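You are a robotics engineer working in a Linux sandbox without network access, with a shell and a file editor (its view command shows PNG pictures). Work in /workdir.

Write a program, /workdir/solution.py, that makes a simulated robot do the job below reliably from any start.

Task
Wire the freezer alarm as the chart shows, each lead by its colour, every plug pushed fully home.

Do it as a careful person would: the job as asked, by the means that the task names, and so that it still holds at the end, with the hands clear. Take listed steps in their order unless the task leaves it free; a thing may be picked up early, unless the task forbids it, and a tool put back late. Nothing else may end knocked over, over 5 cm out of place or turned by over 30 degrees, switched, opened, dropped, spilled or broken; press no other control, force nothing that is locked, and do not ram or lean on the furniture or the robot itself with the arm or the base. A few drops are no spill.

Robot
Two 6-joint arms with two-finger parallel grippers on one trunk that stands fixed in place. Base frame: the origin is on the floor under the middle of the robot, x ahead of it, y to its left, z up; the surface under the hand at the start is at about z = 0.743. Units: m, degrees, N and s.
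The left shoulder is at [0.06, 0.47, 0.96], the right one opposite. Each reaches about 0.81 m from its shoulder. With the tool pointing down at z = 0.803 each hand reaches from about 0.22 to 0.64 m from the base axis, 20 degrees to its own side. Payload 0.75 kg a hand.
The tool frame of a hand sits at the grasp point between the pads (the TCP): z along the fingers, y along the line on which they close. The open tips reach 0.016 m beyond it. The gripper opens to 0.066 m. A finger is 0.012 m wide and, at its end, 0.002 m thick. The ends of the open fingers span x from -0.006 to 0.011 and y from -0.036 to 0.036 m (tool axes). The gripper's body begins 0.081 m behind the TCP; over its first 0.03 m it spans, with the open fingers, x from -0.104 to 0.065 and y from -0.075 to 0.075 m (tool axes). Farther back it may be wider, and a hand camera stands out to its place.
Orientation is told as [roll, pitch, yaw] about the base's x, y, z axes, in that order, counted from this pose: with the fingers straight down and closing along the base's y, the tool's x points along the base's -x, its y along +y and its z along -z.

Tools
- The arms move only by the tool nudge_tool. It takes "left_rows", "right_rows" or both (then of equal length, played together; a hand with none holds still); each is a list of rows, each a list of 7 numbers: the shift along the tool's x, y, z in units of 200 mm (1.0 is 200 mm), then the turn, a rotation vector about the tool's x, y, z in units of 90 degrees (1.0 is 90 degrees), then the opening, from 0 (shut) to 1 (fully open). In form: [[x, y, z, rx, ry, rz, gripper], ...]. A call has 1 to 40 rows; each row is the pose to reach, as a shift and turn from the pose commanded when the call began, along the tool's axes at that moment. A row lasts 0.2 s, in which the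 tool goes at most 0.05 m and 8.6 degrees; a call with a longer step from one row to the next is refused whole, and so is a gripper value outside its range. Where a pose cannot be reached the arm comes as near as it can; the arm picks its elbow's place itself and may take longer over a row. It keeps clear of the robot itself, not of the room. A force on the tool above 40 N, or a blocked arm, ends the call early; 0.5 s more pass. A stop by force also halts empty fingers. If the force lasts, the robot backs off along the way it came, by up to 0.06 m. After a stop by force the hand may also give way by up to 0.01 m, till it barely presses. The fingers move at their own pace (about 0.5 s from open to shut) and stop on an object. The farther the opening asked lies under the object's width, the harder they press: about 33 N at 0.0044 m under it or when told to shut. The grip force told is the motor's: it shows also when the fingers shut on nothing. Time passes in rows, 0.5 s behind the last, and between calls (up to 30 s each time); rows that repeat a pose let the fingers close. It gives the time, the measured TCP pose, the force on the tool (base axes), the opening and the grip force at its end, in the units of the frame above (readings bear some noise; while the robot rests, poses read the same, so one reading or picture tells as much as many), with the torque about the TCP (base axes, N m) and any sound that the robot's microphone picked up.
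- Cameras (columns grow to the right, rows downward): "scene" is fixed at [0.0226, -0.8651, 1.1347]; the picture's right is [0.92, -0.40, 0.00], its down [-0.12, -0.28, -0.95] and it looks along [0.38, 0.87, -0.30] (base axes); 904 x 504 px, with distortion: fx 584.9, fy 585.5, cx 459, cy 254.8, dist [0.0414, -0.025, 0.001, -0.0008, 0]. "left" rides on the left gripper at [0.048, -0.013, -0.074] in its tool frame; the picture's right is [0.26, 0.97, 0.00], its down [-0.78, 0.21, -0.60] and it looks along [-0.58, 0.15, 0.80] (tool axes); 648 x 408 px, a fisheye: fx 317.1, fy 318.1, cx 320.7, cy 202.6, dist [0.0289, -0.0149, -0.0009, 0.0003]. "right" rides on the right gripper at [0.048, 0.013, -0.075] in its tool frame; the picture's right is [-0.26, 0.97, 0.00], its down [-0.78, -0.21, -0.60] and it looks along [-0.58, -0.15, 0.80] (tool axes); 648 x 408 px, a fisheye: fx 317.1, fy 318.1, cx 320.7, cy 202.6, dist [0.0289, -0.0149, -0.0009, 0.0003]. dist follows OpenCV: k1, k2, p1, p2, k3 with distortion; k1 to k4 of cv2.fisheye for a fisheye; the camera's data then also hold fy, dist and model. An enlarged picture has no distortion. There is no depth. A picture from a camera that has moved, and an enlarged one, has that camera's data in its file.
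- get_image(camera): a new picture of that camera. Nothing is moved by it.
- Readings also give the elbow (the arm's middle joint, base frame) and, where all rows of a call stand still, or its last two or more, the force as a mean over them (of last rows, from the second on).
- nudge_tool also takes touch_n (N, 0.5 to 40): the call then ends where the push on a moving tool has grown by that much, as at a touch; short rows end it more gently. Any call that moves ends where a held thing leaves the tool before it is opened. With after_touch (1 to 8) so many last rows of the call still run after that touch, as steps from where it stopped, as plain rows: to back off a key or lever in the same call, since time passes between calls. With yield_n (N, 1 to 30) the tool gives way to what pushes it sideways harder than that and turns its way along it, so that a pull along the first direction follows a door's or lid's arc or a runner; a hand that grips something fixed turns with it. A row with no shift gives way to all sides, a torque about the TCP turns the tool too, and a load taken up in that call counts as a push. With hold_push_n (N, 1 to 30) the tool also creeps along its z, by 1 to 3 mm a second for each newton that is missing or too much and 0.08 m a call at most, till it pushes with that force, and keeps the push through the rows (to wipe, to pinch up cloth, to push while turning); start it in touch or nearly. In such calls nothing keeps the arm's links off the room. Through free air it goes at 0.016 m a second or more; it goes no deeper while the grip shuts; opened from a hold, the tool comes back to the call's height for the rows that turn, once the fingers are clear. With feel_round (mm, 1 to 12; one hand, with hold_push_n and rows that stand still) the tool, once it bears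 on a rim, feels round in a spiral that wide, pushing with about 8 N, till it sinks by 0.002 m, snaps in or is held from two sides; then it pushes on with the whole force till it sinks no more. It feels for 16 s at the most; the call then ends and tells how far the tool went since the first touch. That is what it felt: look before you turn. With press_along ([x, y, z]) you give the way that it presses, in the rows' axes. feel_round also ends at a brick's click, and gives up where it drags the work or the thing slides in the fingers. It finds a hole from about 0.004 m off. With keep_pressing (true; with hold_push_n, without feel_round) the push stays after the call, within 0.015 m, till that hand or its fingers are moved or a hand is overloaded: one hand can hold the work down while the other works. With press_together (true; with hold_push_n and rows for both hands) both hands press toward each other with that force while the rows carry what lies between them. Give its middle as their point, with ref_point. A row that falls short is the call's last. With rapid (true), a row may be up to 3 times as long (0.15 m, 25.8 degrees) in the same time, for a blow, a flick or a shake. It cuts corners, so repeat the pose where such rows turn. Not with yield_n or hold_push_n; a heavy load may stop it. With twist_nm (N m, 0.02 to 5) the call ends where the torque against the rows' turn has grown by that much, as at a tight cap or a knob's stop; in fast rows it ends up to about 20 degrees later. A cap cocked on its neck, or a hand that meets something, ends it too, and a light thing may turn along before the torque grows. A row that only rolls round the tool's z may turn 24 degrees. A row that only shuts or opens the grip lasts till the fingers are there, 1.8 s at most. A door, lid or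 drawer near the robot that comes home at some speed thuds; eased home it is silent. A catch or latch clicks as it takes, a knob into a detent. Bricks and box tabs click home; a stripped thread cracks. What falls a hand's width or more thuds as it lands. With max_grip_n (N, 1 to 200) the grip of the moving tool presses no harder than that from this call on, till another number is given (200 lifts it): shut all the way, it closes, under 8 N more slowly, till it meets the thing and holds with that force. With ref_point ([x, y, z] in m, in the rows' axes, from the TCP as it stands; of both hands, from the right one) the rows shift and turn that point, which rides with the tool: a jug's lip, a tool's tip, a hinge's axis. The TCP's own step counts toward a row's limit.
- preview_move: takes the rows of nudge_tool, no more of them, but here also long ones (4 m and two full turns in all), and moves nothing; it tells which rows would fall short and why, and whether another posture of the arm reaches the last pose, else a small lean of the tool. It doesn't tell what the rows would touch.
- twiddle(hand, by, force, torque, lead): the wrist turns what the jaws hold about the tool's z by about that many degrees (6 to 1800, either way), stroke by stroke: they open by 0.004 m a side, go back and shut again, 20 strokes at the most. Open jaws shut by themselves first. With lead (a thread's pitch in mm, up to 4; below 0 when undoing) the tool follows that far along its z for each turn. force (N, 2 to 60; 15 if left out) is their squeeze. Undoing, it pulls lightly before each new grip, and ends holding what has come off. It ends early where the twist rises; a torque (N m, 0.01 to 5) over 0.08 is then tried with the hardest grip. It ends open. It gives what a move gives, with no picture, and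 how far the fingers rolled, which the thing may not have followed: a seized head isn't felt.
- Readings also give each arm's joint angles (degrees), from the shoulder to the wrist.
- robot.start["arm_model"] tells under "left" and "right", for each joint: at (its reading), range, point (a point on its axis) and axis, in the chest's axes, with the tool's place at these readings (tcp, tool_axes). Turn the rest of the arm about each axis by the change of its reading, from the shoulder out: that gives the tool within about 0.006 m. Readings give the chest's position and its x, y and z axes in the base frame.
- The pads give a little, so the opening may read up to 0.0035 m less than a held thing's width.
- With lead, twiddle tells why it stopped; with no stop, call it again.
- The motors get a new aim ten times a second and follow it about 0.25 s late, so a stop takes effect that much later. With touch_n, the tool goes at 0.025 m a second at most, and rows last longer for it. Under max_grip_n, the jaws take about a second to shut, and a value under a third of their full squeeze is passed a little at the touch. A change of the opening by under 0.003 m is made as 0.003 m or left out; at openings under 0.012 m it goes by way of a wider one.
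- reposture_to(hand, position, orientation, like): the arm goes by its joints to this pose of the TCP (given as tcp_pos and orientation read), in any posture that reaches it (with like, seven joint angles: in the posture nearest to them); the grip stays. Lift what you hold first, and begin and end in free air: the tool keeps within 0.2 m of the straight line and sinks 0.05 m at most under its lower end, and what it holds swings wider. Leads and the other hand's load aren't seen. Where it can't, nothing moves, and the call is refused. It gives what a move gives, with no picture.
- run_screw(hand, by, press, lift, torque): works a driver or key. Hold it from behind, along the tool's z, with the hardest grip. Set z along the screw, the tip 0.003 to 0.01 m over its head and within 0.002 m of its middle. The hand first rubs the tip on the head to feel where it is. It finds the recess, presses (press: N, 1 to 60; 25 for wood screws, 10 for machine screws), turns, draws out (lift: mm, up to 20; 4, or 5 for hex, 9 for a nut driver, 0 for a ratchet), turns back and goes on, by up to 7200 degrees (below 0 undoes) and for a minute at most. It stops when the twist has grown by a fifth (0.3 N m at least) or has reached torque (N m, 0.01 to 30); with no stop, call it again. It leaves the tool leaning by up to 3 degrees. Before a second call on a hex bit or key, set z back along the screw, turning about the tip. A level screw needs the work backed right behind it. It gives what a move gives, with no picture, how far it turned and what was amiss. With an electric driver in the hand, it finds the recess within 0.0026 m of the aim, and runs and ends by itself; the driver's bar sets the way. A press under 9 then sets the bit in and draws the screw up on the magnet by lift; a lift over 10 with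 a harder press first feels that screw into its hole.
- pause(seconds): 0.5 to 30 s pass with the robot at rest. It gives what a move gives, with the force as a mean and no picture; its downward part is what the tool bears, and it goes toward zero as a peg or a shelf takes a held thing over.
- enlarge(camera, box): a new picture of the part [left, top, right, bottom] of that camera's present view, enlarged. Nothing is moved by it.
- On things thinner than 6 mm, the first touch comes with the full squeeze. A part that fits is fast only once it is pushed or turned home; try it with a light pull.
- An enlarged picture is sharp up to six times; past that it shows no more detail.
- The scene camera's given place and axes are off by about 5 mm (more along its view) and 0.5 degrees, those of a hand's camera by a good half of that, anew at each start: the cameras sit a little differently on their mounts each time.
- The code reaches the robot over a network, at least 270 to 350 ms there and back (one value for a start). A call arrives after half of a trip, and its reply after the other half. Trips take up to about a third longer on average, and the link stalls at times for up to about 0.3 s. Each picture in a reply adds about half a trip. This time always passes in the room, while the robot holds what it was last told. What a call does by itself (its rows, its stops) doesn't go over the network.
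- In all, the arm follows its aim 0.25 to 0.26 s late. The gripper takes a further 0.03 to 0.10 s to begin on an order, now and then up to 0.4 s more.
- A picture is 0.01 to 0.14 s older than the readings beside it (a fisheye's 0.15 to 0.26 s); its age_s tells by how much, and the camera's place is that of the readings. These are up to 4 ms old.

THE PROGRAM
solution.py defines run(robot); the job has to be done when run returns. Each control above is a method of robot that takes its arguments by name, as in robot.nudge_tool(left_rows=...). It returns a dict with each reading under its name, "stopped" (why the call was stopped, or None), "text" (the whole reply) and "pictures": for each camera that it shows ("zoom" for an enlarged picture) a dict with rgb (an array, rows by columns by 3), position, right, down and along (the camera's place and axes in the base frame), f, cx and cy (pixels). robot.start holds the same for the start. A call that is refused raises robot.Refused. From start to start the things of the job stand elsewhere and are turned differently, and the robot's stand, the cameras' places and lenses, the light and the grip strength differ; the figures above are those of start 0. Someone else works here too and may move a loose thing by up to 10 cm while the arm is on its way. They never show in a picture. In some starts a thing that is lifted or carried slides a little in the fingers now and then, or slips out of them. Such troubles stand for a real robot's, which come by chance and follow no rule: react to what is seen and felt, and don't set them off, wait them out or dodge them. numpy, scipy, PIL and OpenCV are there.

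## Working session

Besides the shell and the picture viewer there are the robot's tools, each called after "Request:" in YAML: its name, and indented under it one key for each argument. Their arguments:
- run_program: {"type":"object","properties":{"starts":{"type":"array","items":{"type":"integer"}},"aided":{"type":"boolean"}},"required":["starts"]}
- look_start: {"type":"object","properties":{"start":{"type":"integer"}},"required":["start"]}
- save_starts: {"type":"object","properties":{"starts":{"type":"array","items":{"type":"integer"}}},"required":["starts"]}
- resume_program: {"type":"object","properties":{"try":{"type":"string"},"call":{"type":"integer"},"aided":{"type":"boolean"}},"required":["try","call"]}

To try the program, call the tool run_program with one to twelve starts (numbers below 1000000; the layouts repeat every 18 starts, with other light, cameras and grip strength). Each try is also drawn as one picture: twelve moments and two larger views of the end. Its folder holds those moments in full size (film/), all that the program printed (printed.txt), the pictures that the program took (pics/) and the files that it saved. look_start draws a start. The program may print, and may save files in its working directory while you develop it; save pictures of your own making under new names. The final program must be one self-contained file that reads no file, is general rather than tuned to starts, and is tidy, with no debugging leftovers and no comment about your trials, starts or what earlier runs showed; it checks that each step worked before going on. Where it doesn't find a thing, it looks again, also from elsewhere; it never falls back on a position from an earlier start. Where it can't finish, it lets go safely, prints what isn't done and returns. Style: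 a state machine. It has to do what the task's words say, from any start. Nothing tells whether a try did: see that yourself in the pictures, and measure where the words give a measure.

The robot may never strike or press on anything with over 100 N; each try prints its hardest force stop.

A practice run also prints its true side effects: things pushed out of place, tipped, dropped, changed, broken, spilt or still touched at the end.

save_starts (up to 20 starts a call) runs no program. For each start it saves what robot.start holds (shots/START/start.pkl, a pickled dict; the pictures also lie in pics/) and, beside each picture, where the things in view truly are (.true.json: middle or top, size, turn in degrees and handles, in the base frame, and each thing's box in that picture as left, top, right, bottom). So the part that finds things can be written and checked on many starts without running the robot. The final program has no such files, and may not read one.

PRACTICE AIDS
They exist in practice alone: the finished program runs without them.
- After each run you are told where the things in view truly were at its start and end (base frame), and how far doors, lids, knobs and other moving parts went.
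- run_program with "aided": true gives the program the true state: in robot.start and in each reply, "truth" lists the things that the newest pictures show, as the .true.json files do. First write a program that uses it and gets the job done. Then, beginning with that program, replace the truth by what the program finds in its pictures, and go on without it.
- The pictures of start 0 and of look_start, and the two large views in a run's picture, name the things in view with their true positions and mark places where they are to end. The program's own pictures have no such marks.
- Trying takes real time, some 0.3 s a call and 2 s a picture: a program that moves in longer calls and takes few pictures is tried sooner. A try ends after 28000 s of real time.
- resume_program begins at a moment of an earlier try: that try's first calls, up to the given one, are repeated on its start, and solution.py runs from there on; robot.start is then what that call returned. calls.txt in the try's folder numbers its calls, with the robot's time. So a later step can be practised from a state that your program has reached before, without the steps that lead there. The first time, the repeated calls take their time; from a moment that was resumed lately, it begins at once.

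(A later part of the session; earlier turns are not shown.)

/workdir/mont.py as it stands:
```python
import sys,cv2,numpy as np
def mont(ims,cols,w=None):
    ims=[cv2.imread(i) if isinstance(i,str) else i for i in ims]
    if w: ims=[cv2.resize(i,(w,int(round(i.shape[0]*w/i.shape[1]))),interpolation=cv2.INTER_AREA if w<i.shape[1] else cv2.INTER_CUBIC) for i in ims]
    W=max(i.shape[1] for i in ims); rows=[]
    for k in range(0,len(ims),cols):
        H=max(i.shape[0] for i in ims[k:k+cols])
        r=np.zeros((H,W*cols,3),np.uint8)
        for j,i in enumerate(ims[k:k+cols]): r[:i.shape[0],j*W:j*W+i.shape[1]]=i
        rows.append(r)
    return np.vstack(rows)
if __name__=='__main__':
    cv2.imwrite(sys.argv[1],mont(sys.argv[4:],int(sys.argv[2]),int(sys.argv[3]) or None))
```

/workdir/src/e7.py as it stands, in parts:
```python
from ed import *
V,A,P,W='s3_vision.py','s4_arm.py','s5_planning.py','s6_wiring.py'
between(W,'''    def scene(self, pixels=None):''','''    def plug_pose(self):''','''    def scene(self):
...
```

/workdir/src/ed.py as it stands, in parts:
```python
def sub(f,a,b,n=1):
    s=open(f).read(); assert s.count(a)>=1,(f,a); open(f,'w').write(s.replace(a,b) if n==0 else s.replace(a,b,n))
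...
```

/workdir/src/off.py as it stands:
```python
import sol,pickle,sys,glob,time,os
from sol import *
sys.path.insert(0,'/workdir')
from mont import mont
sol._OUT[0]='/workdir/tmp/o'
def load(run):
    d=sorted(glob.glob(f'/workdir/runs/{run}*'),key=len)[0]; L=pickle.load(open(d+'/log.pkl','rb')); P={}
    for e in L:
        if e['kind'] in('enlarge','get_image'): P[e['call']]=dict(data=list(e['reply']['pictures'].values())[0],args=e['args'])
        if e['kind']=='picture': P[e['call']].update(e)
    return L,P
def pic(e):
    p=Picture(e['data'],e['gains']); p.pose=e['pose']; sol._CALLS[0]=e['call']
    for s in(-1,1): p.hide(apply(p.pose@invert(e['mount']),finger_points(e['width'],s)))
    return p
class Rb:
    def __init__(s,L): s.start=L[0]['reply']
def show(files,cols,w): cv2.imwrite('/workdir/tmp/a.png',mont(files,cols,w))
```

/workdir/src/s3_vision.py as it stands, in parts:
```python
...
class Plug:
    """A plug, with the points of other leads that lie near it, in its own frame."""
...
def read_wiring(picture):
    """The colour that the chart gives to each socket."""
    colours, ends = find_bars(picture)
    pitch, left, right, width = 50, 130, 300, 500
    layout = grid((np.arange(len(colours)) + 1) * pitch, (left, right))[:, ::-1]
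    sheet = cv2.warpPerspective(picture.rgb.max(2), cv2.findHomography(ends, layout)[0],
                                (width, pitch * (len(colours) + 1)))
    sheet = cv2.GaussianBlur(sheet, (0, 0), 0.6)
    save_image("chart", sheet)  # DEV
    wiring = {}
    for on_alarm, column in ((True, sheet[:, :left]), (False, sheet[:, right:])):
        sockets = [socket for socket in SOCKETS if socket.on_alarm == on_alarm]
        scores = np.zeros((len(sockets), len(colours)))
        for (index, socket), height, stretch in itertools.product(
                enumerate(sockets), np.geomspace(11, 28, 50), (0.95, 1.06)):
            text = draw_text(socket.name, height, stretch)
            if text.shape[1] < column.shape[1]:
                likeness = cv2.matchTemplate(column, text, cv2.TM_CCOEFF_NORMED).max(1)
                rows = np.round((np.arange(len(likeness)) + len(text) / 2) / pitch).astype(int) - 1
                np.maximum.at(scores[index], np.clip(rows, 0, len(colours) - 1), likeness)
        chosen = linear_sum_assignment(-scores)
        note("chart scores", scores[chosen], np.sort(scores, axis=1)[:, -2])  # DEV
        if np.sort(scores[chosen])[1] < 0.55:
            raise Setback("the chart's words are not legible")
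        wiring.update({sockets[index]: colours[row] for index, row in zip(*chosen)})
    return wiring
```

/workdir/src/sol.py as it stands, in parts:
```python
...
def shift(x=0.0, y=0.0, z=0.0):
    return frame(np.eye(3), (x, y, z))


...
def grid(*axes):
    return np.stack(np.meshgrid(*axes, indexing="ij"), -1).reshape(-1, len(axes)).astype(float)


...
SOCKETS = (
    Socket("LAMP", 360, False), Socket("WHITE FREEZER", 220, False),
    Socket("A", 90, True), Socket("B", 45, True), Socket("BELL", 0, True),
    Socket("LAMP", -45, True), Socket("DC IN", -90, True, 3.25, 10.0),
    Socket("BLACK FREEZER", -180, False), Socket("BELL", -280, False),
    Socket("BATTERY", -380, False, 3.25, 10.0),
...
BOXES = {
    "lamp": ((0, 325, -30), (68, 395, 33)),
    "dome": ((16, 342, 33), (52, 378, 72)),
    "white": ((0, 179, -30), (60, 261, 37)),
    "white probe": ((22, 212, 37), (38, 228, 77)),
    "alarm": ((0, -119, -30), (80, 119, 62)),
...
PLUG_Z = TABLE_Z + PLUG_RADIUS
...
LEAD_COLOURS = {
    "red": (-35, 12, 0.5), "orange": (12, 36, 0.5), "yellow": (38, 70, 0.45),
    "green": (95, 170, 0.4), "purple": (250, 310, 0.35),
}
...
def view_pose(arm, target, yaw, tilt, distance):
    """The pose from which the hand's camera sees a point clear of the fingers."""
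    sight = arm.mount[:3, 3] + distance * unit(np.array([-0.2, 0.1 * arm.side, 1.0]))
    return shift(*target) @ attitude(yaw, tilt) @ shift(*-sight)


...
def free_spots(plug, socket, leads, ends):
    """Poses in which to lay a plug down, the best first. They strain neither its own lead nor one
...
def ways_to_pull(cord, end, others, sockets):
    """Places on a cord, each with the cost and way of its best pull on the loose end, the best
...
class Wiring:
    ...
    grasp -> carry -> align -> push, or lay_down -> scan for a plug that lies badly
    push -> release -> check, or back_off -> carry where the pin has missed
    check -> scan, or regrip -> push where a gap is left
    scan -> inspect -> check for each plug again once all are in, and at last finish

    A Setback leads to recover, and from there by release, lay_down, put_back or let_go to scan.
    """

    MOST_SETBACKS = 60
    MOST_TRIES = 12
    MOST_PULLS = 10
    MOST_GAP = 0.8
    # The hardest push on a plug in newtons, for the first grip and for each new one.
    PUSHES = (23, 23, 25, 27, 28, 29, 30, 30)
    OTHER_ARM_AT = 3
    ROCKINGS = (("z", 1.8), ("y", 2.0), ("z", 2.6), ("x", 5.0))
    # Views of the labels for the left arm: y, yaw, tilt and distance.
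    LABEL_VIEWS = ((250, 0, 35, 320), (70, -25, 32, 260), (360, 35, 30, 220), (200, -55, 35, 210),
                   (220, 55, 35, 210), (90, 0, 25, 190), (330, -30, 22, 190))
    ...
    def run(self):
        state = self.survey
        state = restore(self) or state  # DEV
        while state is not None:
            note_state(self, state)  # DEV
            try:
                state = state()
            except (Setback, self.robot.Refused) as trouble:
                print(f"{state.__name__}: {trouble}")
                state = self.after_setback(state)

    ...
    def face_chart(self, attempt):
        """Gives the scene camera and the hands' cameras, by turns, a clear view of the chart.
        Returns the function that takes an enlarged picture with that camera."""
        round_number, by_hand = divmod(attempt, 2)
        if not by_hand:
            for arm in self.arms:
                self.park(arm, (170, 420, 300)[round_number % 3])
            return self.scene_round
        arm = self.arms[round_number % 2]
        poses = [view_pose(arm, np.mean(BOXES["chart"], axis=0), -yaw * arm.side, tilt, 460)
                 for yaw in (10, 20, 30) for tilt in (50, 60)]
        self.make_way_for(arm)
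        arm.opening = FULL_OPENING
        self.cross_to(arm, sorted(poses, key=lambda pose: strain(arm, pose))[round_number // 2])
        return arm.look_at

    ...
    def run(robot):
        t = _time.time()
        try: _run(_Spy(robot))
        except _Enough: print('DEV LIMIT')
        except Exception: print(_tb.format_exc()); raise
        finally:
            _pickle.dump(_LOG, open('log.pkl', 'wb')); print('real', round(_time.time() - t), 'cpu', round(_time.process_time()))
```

Request:
run_program:
  starts: [23,25,28,31]
  aided: true

```text
start 23: the program ran to its end; ended at 121 s after 64 calls; force stops 0; side effects: none; picture: runs/034_start23/film.png
truly, at the start (base frame, m): green lead middle [0.344, -0.165, 0.752]; green plug middle [0.33, 0.089, 0.755], turned 3.0 degrees; green plug middle [0.362, -0.418, 0.755], turned -176.0 degrees; yellow lead middle [0.451, 0.107, 0.752]; yellow plug middle [0.472, 0.32, 0.755], turned -6.0 degrees; yellow plug middle [0.43, -0.106, 0.755], turned 174.0 degrees; purple lead middle [0.481, -0.073, 0.752]; purple plug middle [0.488, 0.181, 0.755], turned -1.0 degrees; purple plug middle [0.477, -0.327, 0.755], turned 179.0 degrees; orange lead middle [0.316, -0.022, 0.752]; orange plug middle [0.323, 0.282, 0.755], turned -1.0 degrees; orange plug middle [0.31, -0.326, 0.755], turned 179.0 degrees; red lead middle [0.423, -0.143, 0.752]; red plug middle [0.412, 0.108, 0.755], turned 3.0 degrees; red plug middle [0.434, -0.395, 0.755], turned -177.0 degrees
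truly, at the end (base frame, m): green lead middle [0.344, -0.165, 0.752]; green plug middle [0.33, 0.089, 0.755], turned 3.0 degrees; green plug middle [0.362, -0.418, 0.755], turned -176.0 degrees; yellow lead middle [0.451, 0.107, 0.752]; yellow plug middle [0.472, 0.32, 0.755], turned -6.0 degrees; yellow plug middle [0.43, -0.106, 0.755], turned 174.0 degrees; purple lead middle [0.481, -0.073, 0.752]; purple plug middle [0.488, 0.181, 0.755], turned -1.0 degrees; purple plug middle [0.477, -0.327, 0.755], turned 179.0 degrees; orange lead middle [0.316, -0.022, 0.752]; orange plug middle [0.323, 0.282, 0.755], turned -1.0 degrees; orange plug middle [0.31, -0.326, 0.755], turned 179.0 degrees; red lead middle [0.423, -0.143, 0.752]; red plug middle [0.412, 0.108, 0.755], turned 3.0 degrees; red plug middle [0.434, -0.395, 0.755], turned -177.0 degrees
........................................................................................................................................................................................................................................................................................................................................................................................................................................................................................................................................................................................................................................................................................................................................................................................................................................................................................................................................................................................................................................................................................................................................................................................................................................................................................................................................................................................................................................................................................................................................................................................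..............................................................................................................................................................................................................................................................................................................................................................................................................................................................................................................................................................................................................................................................................................................................................................
#62 STATE finish
Not done: no plug is home in the LAMP box, the WHITE FREEZER box, the alarm's A, the alarm's B, the alarm's BELL, the alarm's LAMP, the alarm's DC IN, the BLACK FREEZER box, the BELL box, the BATTERY box.
real 95 cpu 11

start 25: the program ran to its end; ended at 112 s after 61 calls; force stops 0; side effects: none; picture: runs/034_start25/film.png
truly, at the start (base frame, m): green lead middle [0.399, -0.077, 0.744]; green plug middle [0.416, 0.177, 0.748], turned -4.0 degrees; green plug middle [0.384, -0.33, 0.748], turned 176.0 degrees; yellow lead middle [0.429, 0.207, 0.744]; yellow plug middle [0.445, 0.421, 0.748], turned -4.0 degrees; yellow plug middle [0.414, -0.006, 0.748], turned 176.0 degrees; purple lead middle [0.451, 0.043, 0.744]; purple plug middle [0.504, 0.291, 0.748], turned -12.0 degrees; purple plug middle [0.401, -0.206, 0.748], turned 168.0 degrees; orange lead middle [0.384, 0.272, 0.744]; orange plug middle [0.442, 0.566, 0.748], turned -12.0 degrees; orange plug middle [0.304, -0.019, 0.748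], turned 171.0 degrees; red lead middle [0.382, 0.102, 0.745]; red plug middle [0.348, 0.344, 0.748], turned 26.0 degrees; red plug middle [0.368, -0.148, 0.748], turned -178.0 degrees
truly, at the end (base frame, m): green lead middle [0.399, -0.077, 0.744]; green plug middle [0.416, 0.177, 0.748], turned -4.0 degrees; green plug middle [0.384, -0.33, 0.748], turned 176.0 degrees; yellow lead middle [0.429, 0.207, 0.744]; yellow plug middle [0.445, 0.421, 0.748], turned -4.0 degrees; yellow plug middle [0.414, -0.006, 0.748], turned 176.0 degrees; purple lead middle [0.451, 0.043, 0.744]; purple plug middle [0.504, 0.291, 0.748], turned -12.0 degrees; purple plug middle [0.401, -0.206, 0.748], turned 168.0 degrees; orange lead middle [0.384, 0.272, 0.744]; orange plug middle [0.442, 0.566, 0.748], turned -12.0 degrees; orange plug middle [0.304, -0.019, 0.748], turned 171.0 degrees; red lead middle [0.382, 0.102, 0.745]; red plug middle [0.348, 0.344, 0.748], turned 26.0 degrees; red plug middle [0.368, -0.148, 0.748], turned -178.0 degrees
...........................................................................................................................................................................................................................................................................................................................................................................................................................................................................................................................................................................................................................................................................................................................................................................................................................................................................................................................................................................................................................................................................................................................................................................................................................................................................................................................................................................................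...........................................................................................................................................................................................................................................................................................................................................................................................................................................................................................................................................................................................................................................................................................................................................................................................................................................................................................................................................................
#59 STATE finish
Not done: no plug is home in the LAMP box, the WHITE FREEZER box, the alarm's A, the alarm's B, the alarm's BELL, the alarm's LAMP, the alarm's DC IN, the BLACK FREEZER box, the BELL box, the BATTERY box.
real 88 cpu 11

start 28: the program ran to its end; ended at 121 s after 64 calls; force stops 0; side effects: none; picture: runs/034_start28/film.png
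truly, at the start (base frame, m): green lead middle [0.327, -0.133, 0.752]; green plug middle [0.252, 0.109, 0.754], turned 20.0 degrees; green plug middle [0.365, -0.383, 0.754], turned -174.0 degrees; yellow lead middle [0.434, 0.074, 0.751]; yellow plug middle [0.452, 0.284, 0.754], turned -6.0 degrees; yellow plug middle [0.359, -0.118, 0.754], turned 138.0 degrees; purple lead middle [0.413, -0.112, 0.752]; purple plug middle [0.406, 0.141, 0.754], turned -3.0 degrees; purple plug middle [0.413, -0.365, 0.754], turned 172.0 degrees; orange lead middle [0.274, 0.04, 0.751]; orange plug middle [0.309, 0.338, 0.754], turned -8.0 degrees; orange plug middle [0.284, -0.258, 0.754], turned -180.0 degrees; red lead middle [0.299, 0.008, 0.751]; red plug middle [0.276, 0.257, 0.754], turned -5.0 degrees; red plug middle [0.33, -0.242, 0.754], turned -175.0 degrees
truly, at the end (base frame, m): green lead middle [0.327, -0.133, 0.752]; green plug middle [0.252, 0.109, 0.754], turned 20.0 degrees; green plug middle [0.365, -0.383, 0.754], turned -174.0 degrees; yellow lead middle [0.434, 0.074, 0.751]; yellow plug middle [0.452, 0.284, 0.754], turned -6.0 degrees; yellow plug middle [0.359, -0.118, 0.754], turned 138.0 degrees; purple lead middle [0.413, -0.112, 0.752]; purple plug middle [0.406, 0.141, 0.754], turned -3.0 degrees; purple plug middle [0.413, -0.365, 0.754], turned 172.0 degrees; orange lead middle [0.274, 0.04, 0.751]; orange plug middle [0.309, 0.338, 0.754], turned -8.0 degrees; orange plug middle [0.284, -0.258, 0.754], turned -180.0 degrees; red lead middle [0.299, 0.008, 0.751]; red plug middle [0.276, 0.257, 0.754], turned -5.0 degrees; red plug middle [0.33, -0.242, 0.754], turned -175.0 degrees
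......................................................................................................................................................................................................................................................................................................................................................................................................................................................................................................................................................................................................................................................................................................................................................................................................................................................................................................................................................................................................................................................................................................................................................................................................................................................................................................................................................................................................................................................................................................................................................................................................................................................................................................................................................................................................................................................................................................................................................................................................................................................................................................................................................................................................................................................................................................................................................
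#62 STATE finish
Not done: no plug is home in the LAMP box, the WHITE FREEZER box, the alarm's A, the alarm's B, the alarm's BELL, the alarm's LAMP, the alarm's DC IN, the BLACK FREEZER box, the BELL box, the BATTERY box.
real 96 cpu 11

start 31: the program ran to its end; ended at 112 s after 61 calls; force stops 0; side effects: none; picture: runs/034_start31/film.png
truly, at the start (base frame, m): green lead middle [0.313, -0.028, 0.741]; green plug middle [0.257, 0.22, 0.745], turned 13.0 degrees; green plug middle [0.371, -0.275, 0.745], turned -167.0 degrees; yellow lead middle [0.303, 0.239, 0.742]; yellow plug middle [0.226, 0.434, 0.745], turned 7.0 degrees; yellow plug middle [0.385, 0.046, 0.745], turned -173.0 degrees; purple lead middle [0.429, 0.066, 0.741]; purple plug middle [0.386, 0.316, 0.745], turned 10.0 degrees; purple plug middle [0.475, -0.184, 0.745], turned -170.0 degrees; orange lead middle [0.306, 0.13, 0.742]; orange plug middle [0.277, 0.433, 0.745], turned 11.0 degrees; orange plug middle [0.334, -0.172, 0.745], turned -175.0 degrees; red lead middle [0.346, 0.066, 0.742]; red plug middle [0.336, 0.316, 0.745], turned -3.0 degrees; red plug middle [0.38, -0.183, 0.745], turned -172.0 degrees
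truly, at the end (base frame, m): green lead middle [0.313, -0.028, 0.741]; green plug middle [0.257, 0.22, 0.745], turned 13.0 degrees; green plug middle [0.371, -0.275, 0.745], turned -167.0 degrees; yellow lead middle [0.303, 0.239, 0.742]; yellow plug middle [0.226, 0.434, 0.745], turned 7.0 degrees; yellow plug middle [0.385, 0.046, 0.745], turned -173.0 degrees; purple lead middle [0.429, 0.066, 0.741]; purple plug middle [0.386, 0.316, 0.745], turned 10.0 degrees; purple plug middle [0.475, -0.184, 0.745], turned -170.0 degrees; orange lead middle [0.306, 0.13, 0.742]; orange plug middle [0.277, 0.433, 0.745], turned 11.0 degrees; orange plug middle [0.334, -0.172, 0.745], turned -175.0 degrees; red lead middle [0.346, 0.066, 0.742]; red plug middle [0.336, 0.316, 0.745], turned -3.0 degrees; red plug middle [0.38, -0.183, 0.745], turned -172.0 degrees
.......................................................................................................................................................................................................................................................................................................................................................................................................................................................................................................................................................................................................................................................................................................................................................................................................................................................................................................................................................................................................................................................................................................................................................................................................................................................................................................................................................................................................................................................................................................................................................................................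...............................................................................................................................................................................................................................................................................................................................................................................................................................................................................................................................................................................................................................................................................................................................................................
#59 STATE finish
Not done: no plug is home in the LAMP box, the WHITE FREEZER box, the alarm's A, the alarm's B, the alarm's BELL, the alarm's LAMP, the alarm's DC IN, the BLACK FREEZER box, the BELL box, the BATTERY box.
real 90 cpu 11
```

```bash
cd /workdir; for d in runs/034*; do echo $d; grep -E '^attempt|chart scores|TIGHT' $d/printed.txt | sed 's/\] \[.*/]/; s/chart scores//' | tr -d "'," | tr '\n' ' ' | sed 's/attempt/@/g'; echo; done; cd src; cat > t23.py <<'EOF'
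from off import *
fs=[]
for run in sys.argv[1:]:
    L,P=load(run); c0=[e['call'] for e in L if e['kind']=='state' and e['state']=='read_chart'][0]
    for c in [c for c,e in P.items() if c>c0 and e['args']['camera']!='scene'][:4]:
        f=f'/workdir/tmp/sc{run}{c}.jpg'; cv2.imwrite(f,P[c]['data']['rgb'][...,::-1]); fs.append(f)
show(fs,4,370)
EOF
python3 t23.py 034_start23 034_start25 034_start28 034_start31
```

```text
runs/034_start23
#47  [0.84 0.85 0.84 0.9  0.9 ] #47  [0.86 0.97 0.93 0.85 0.76] @ 0 ok [o y g y p o r g p r] #51  [0.82 0.91 0.89 0.94 0.92] #51  [0.9  0.97 0.95 0.91 0.84] @ 1 ok [o y g y p o r g p r] #55  [0.47 0.89 0.87 0.93 0.9 ] #55  [0.87 0.94 0.94 0.88 0.81] @ 3 ok [o y g y p o r g p r] #59  [0.65 0.91 0.9  0.93 0.91] #59  [0.9  0.98 0.97 0.91 0.85] @ 5 ok [o y g y p o r g p r] #62  [0.84 0.85 0.83 0.89 0.9 ] #62  [0.85 0.96 0.92 0.84 0.76] @ 2 ok [o y g y p o r g p r] 
runs/034_start25
#44  [0.83 0.85 0.86 0.92 0.88] #44  [0.87 0.94 0.94 0.87 0.76] @ 0 ok [o y g y p o r g p r] #48  [0.75 0.9  0.88 0.93 0.9 ] #48  [0.9  0.98 0.71 0.9  0.84] @ 1 ok [o y g y p o r g p r] #52  [0.59 0.89 0.87 0.93 0.91] #52  [0.86 0.92 0.94 0.88 0.83] @ 3 ok [o y g y p o r g p r] #56  [0.54 0.9  0.87 0.92 0.91] #56  [0.89 0.94 0.97 0.88 0.84] @ 5 ok [o y g y p o r g p r] #59  [0.83 0.85 0.86 0.91 0.87] #59  [0.87 0.94 0.96 0.86 0.77] @ 2 ok [o y g y p o r g p r] 
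runs/034_start28
#47  [0.84 0.87 0.85 0.93 0.89] #47  [0.88 0.94 0.97 0.86 0.8 ] @ 0 ok [o y g y p o r g p r] #51  [0.59 0.86 0.86 0.93 0.89] #51  [0.86 0.95 0.67 0.86 0.76] @ 1 ok [o y g y p o r g p r] #55  [0.84 0.87 0.85 0.93 0.9 ] #55  [0.87 0.93 0.81 0.86 0.78] @ 3 ok [o y g y p o r g p r] #59  [0.74 0.87 0.85 0.93 0.9 ] #59  [0.87 0.94 0.74 0.86 0.76] @ 5 ok [o y g y p o r g p r] #62  [0.84 0.87 0.85 0.92 0.9 ] #62  [0.86 0.95 0.95 0.86 0.77] @ 2 ok [o y g y p o r g p r] 
runs/034_start31
#44  [0.86 0.88 0.87 0.93 0.92] #44  [0.88 0.92 0.91 0.86 0.78] @ 0 ok [o y g y p o r g p r] #48  [0.88 0.89 0.87 0.92 0.9 ] #48  [0.9  0.97 0.95 0.9  0.83] @ 1 ok [o y g y p o r g p r] #52  [0.9  0.9  0.87 0.93 0.9 ] #52  [0.89 0.94 0.83 0.91 0.8 ] @ 3 ok [o y g y p o r g p r] #56  [0.88 0.9  0.86 0.91 0.9 ] #56  [0.87 0.97 0.98 0.89 0.8 ] @ 5 ok [o y g y p o r g p r] #59  [0.86 0.88 0.86 0.92 0.92] #59  [0.88 0.92 0.92 0.86 0.78] @ 2 ok [o y g y p o r g p r] 
```

View /workdir/tmp/a.png

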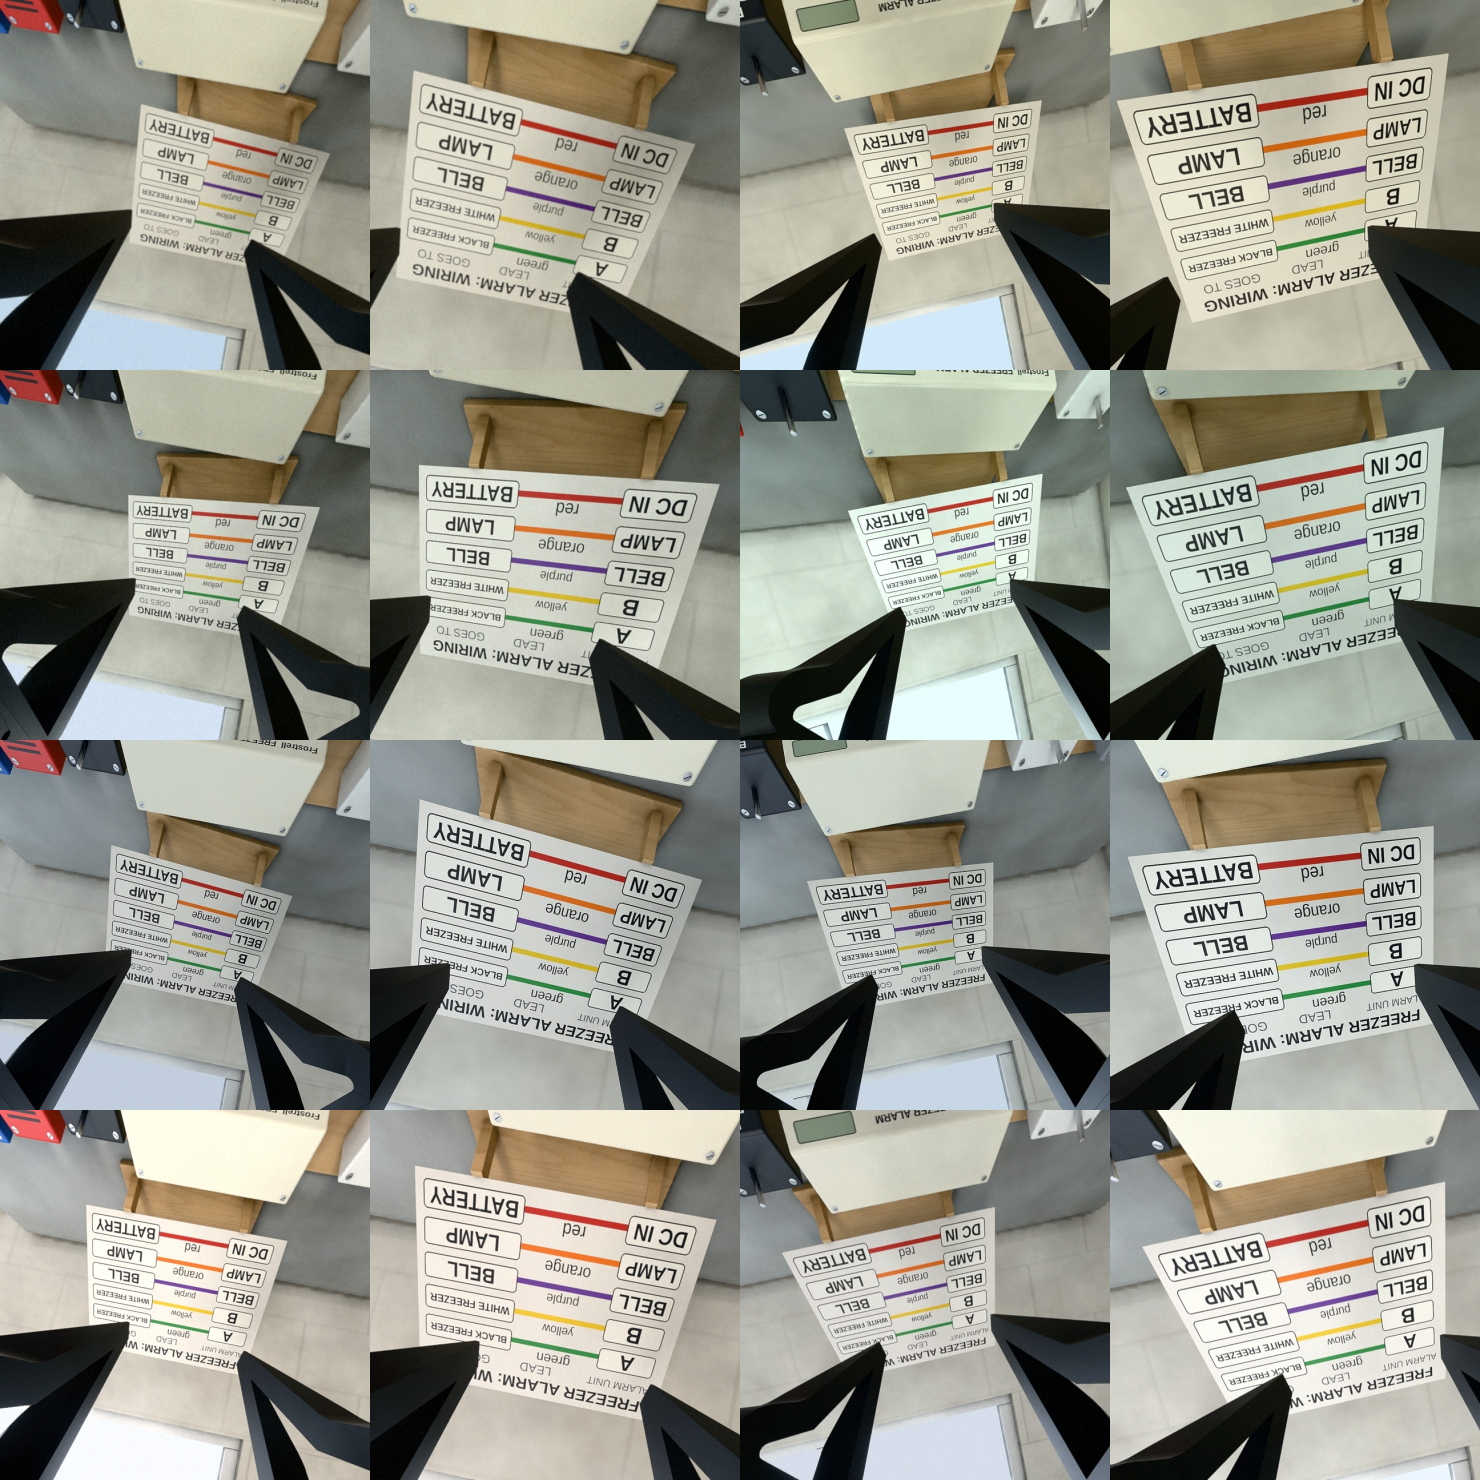

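```bash
cd /workdir/src && cat > e8.py <<'EOF'
from ed import *
V,A,P,W='s3_vision.py','s4_arm.py','s5_planning.py','s6_wiring.py'
sub(W,'''        poses = [view_pose(arm, np.mean(BOXES["chart"], axis=0), -yaw * arm.side, tilt, 460)
''','''        target = np.mean(BOXES["chart"], axis=0) + (0, 0, 55)
        poses = [view_pose(arm, target, -yaw * arm.side, tilt, 440)
''')
sub(W,'for tilt in (50, 60)]','for tilt in (55, 65)]')
sub(W,'except (Setback, self.robot.Refused) as trouble:','except (Setback, self.robot.Refused, np.linalg.LinAlgError, cv2.error) as trouble:')
sub(W,'''    MOST_SETBACKS = 60
    MOST_TRIES = 12
    MOST_PULLS = 10''','''    MOST_SETBACKS = 80
    MOST_TRIES = 16
    MOST_PULLS = 14''')
sub('hook.py',"""print('real', round(_time.time() - t), 'cpu', round(_time.process_time()))""","""print('  ' + '.' * 2000); print('real', round(_time.time() - t), 'cpu', round(_time.process_time()))""")
EOF
python3 e8.py; python3 build.py; python3 - <<'EOF'
from sol import *
e=np.zeros((0,3)); c=np.array([[-100,0,PLUG_Z],[-102,0,PLUG_Z]])
print(ways_to_pull(c,c[0],KDTree(e),[]), ways_to_pull(c,c[0],KDTree(c),[SOCKETS[0]]))
cord=grid((-150,-148),np.arange(-200,200,2),(PLUG_Z,))
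print(ways_to_pull(cord,cord[0],KDTree(e),[])[:1])
print(len(free_spots(Plug('red',shift(-100,0,PLUG_Z)),SOCKETS[0],{k:e for k in LEAD_COLOURS},{k:[] for k in LEAD_COLOURS})))
EOF
```

```text
[] []
[(np.float64(9.0), array([[-150. , -150. ,  -38.5]]), array([ 0., 40.,  0.]))]
2583
```

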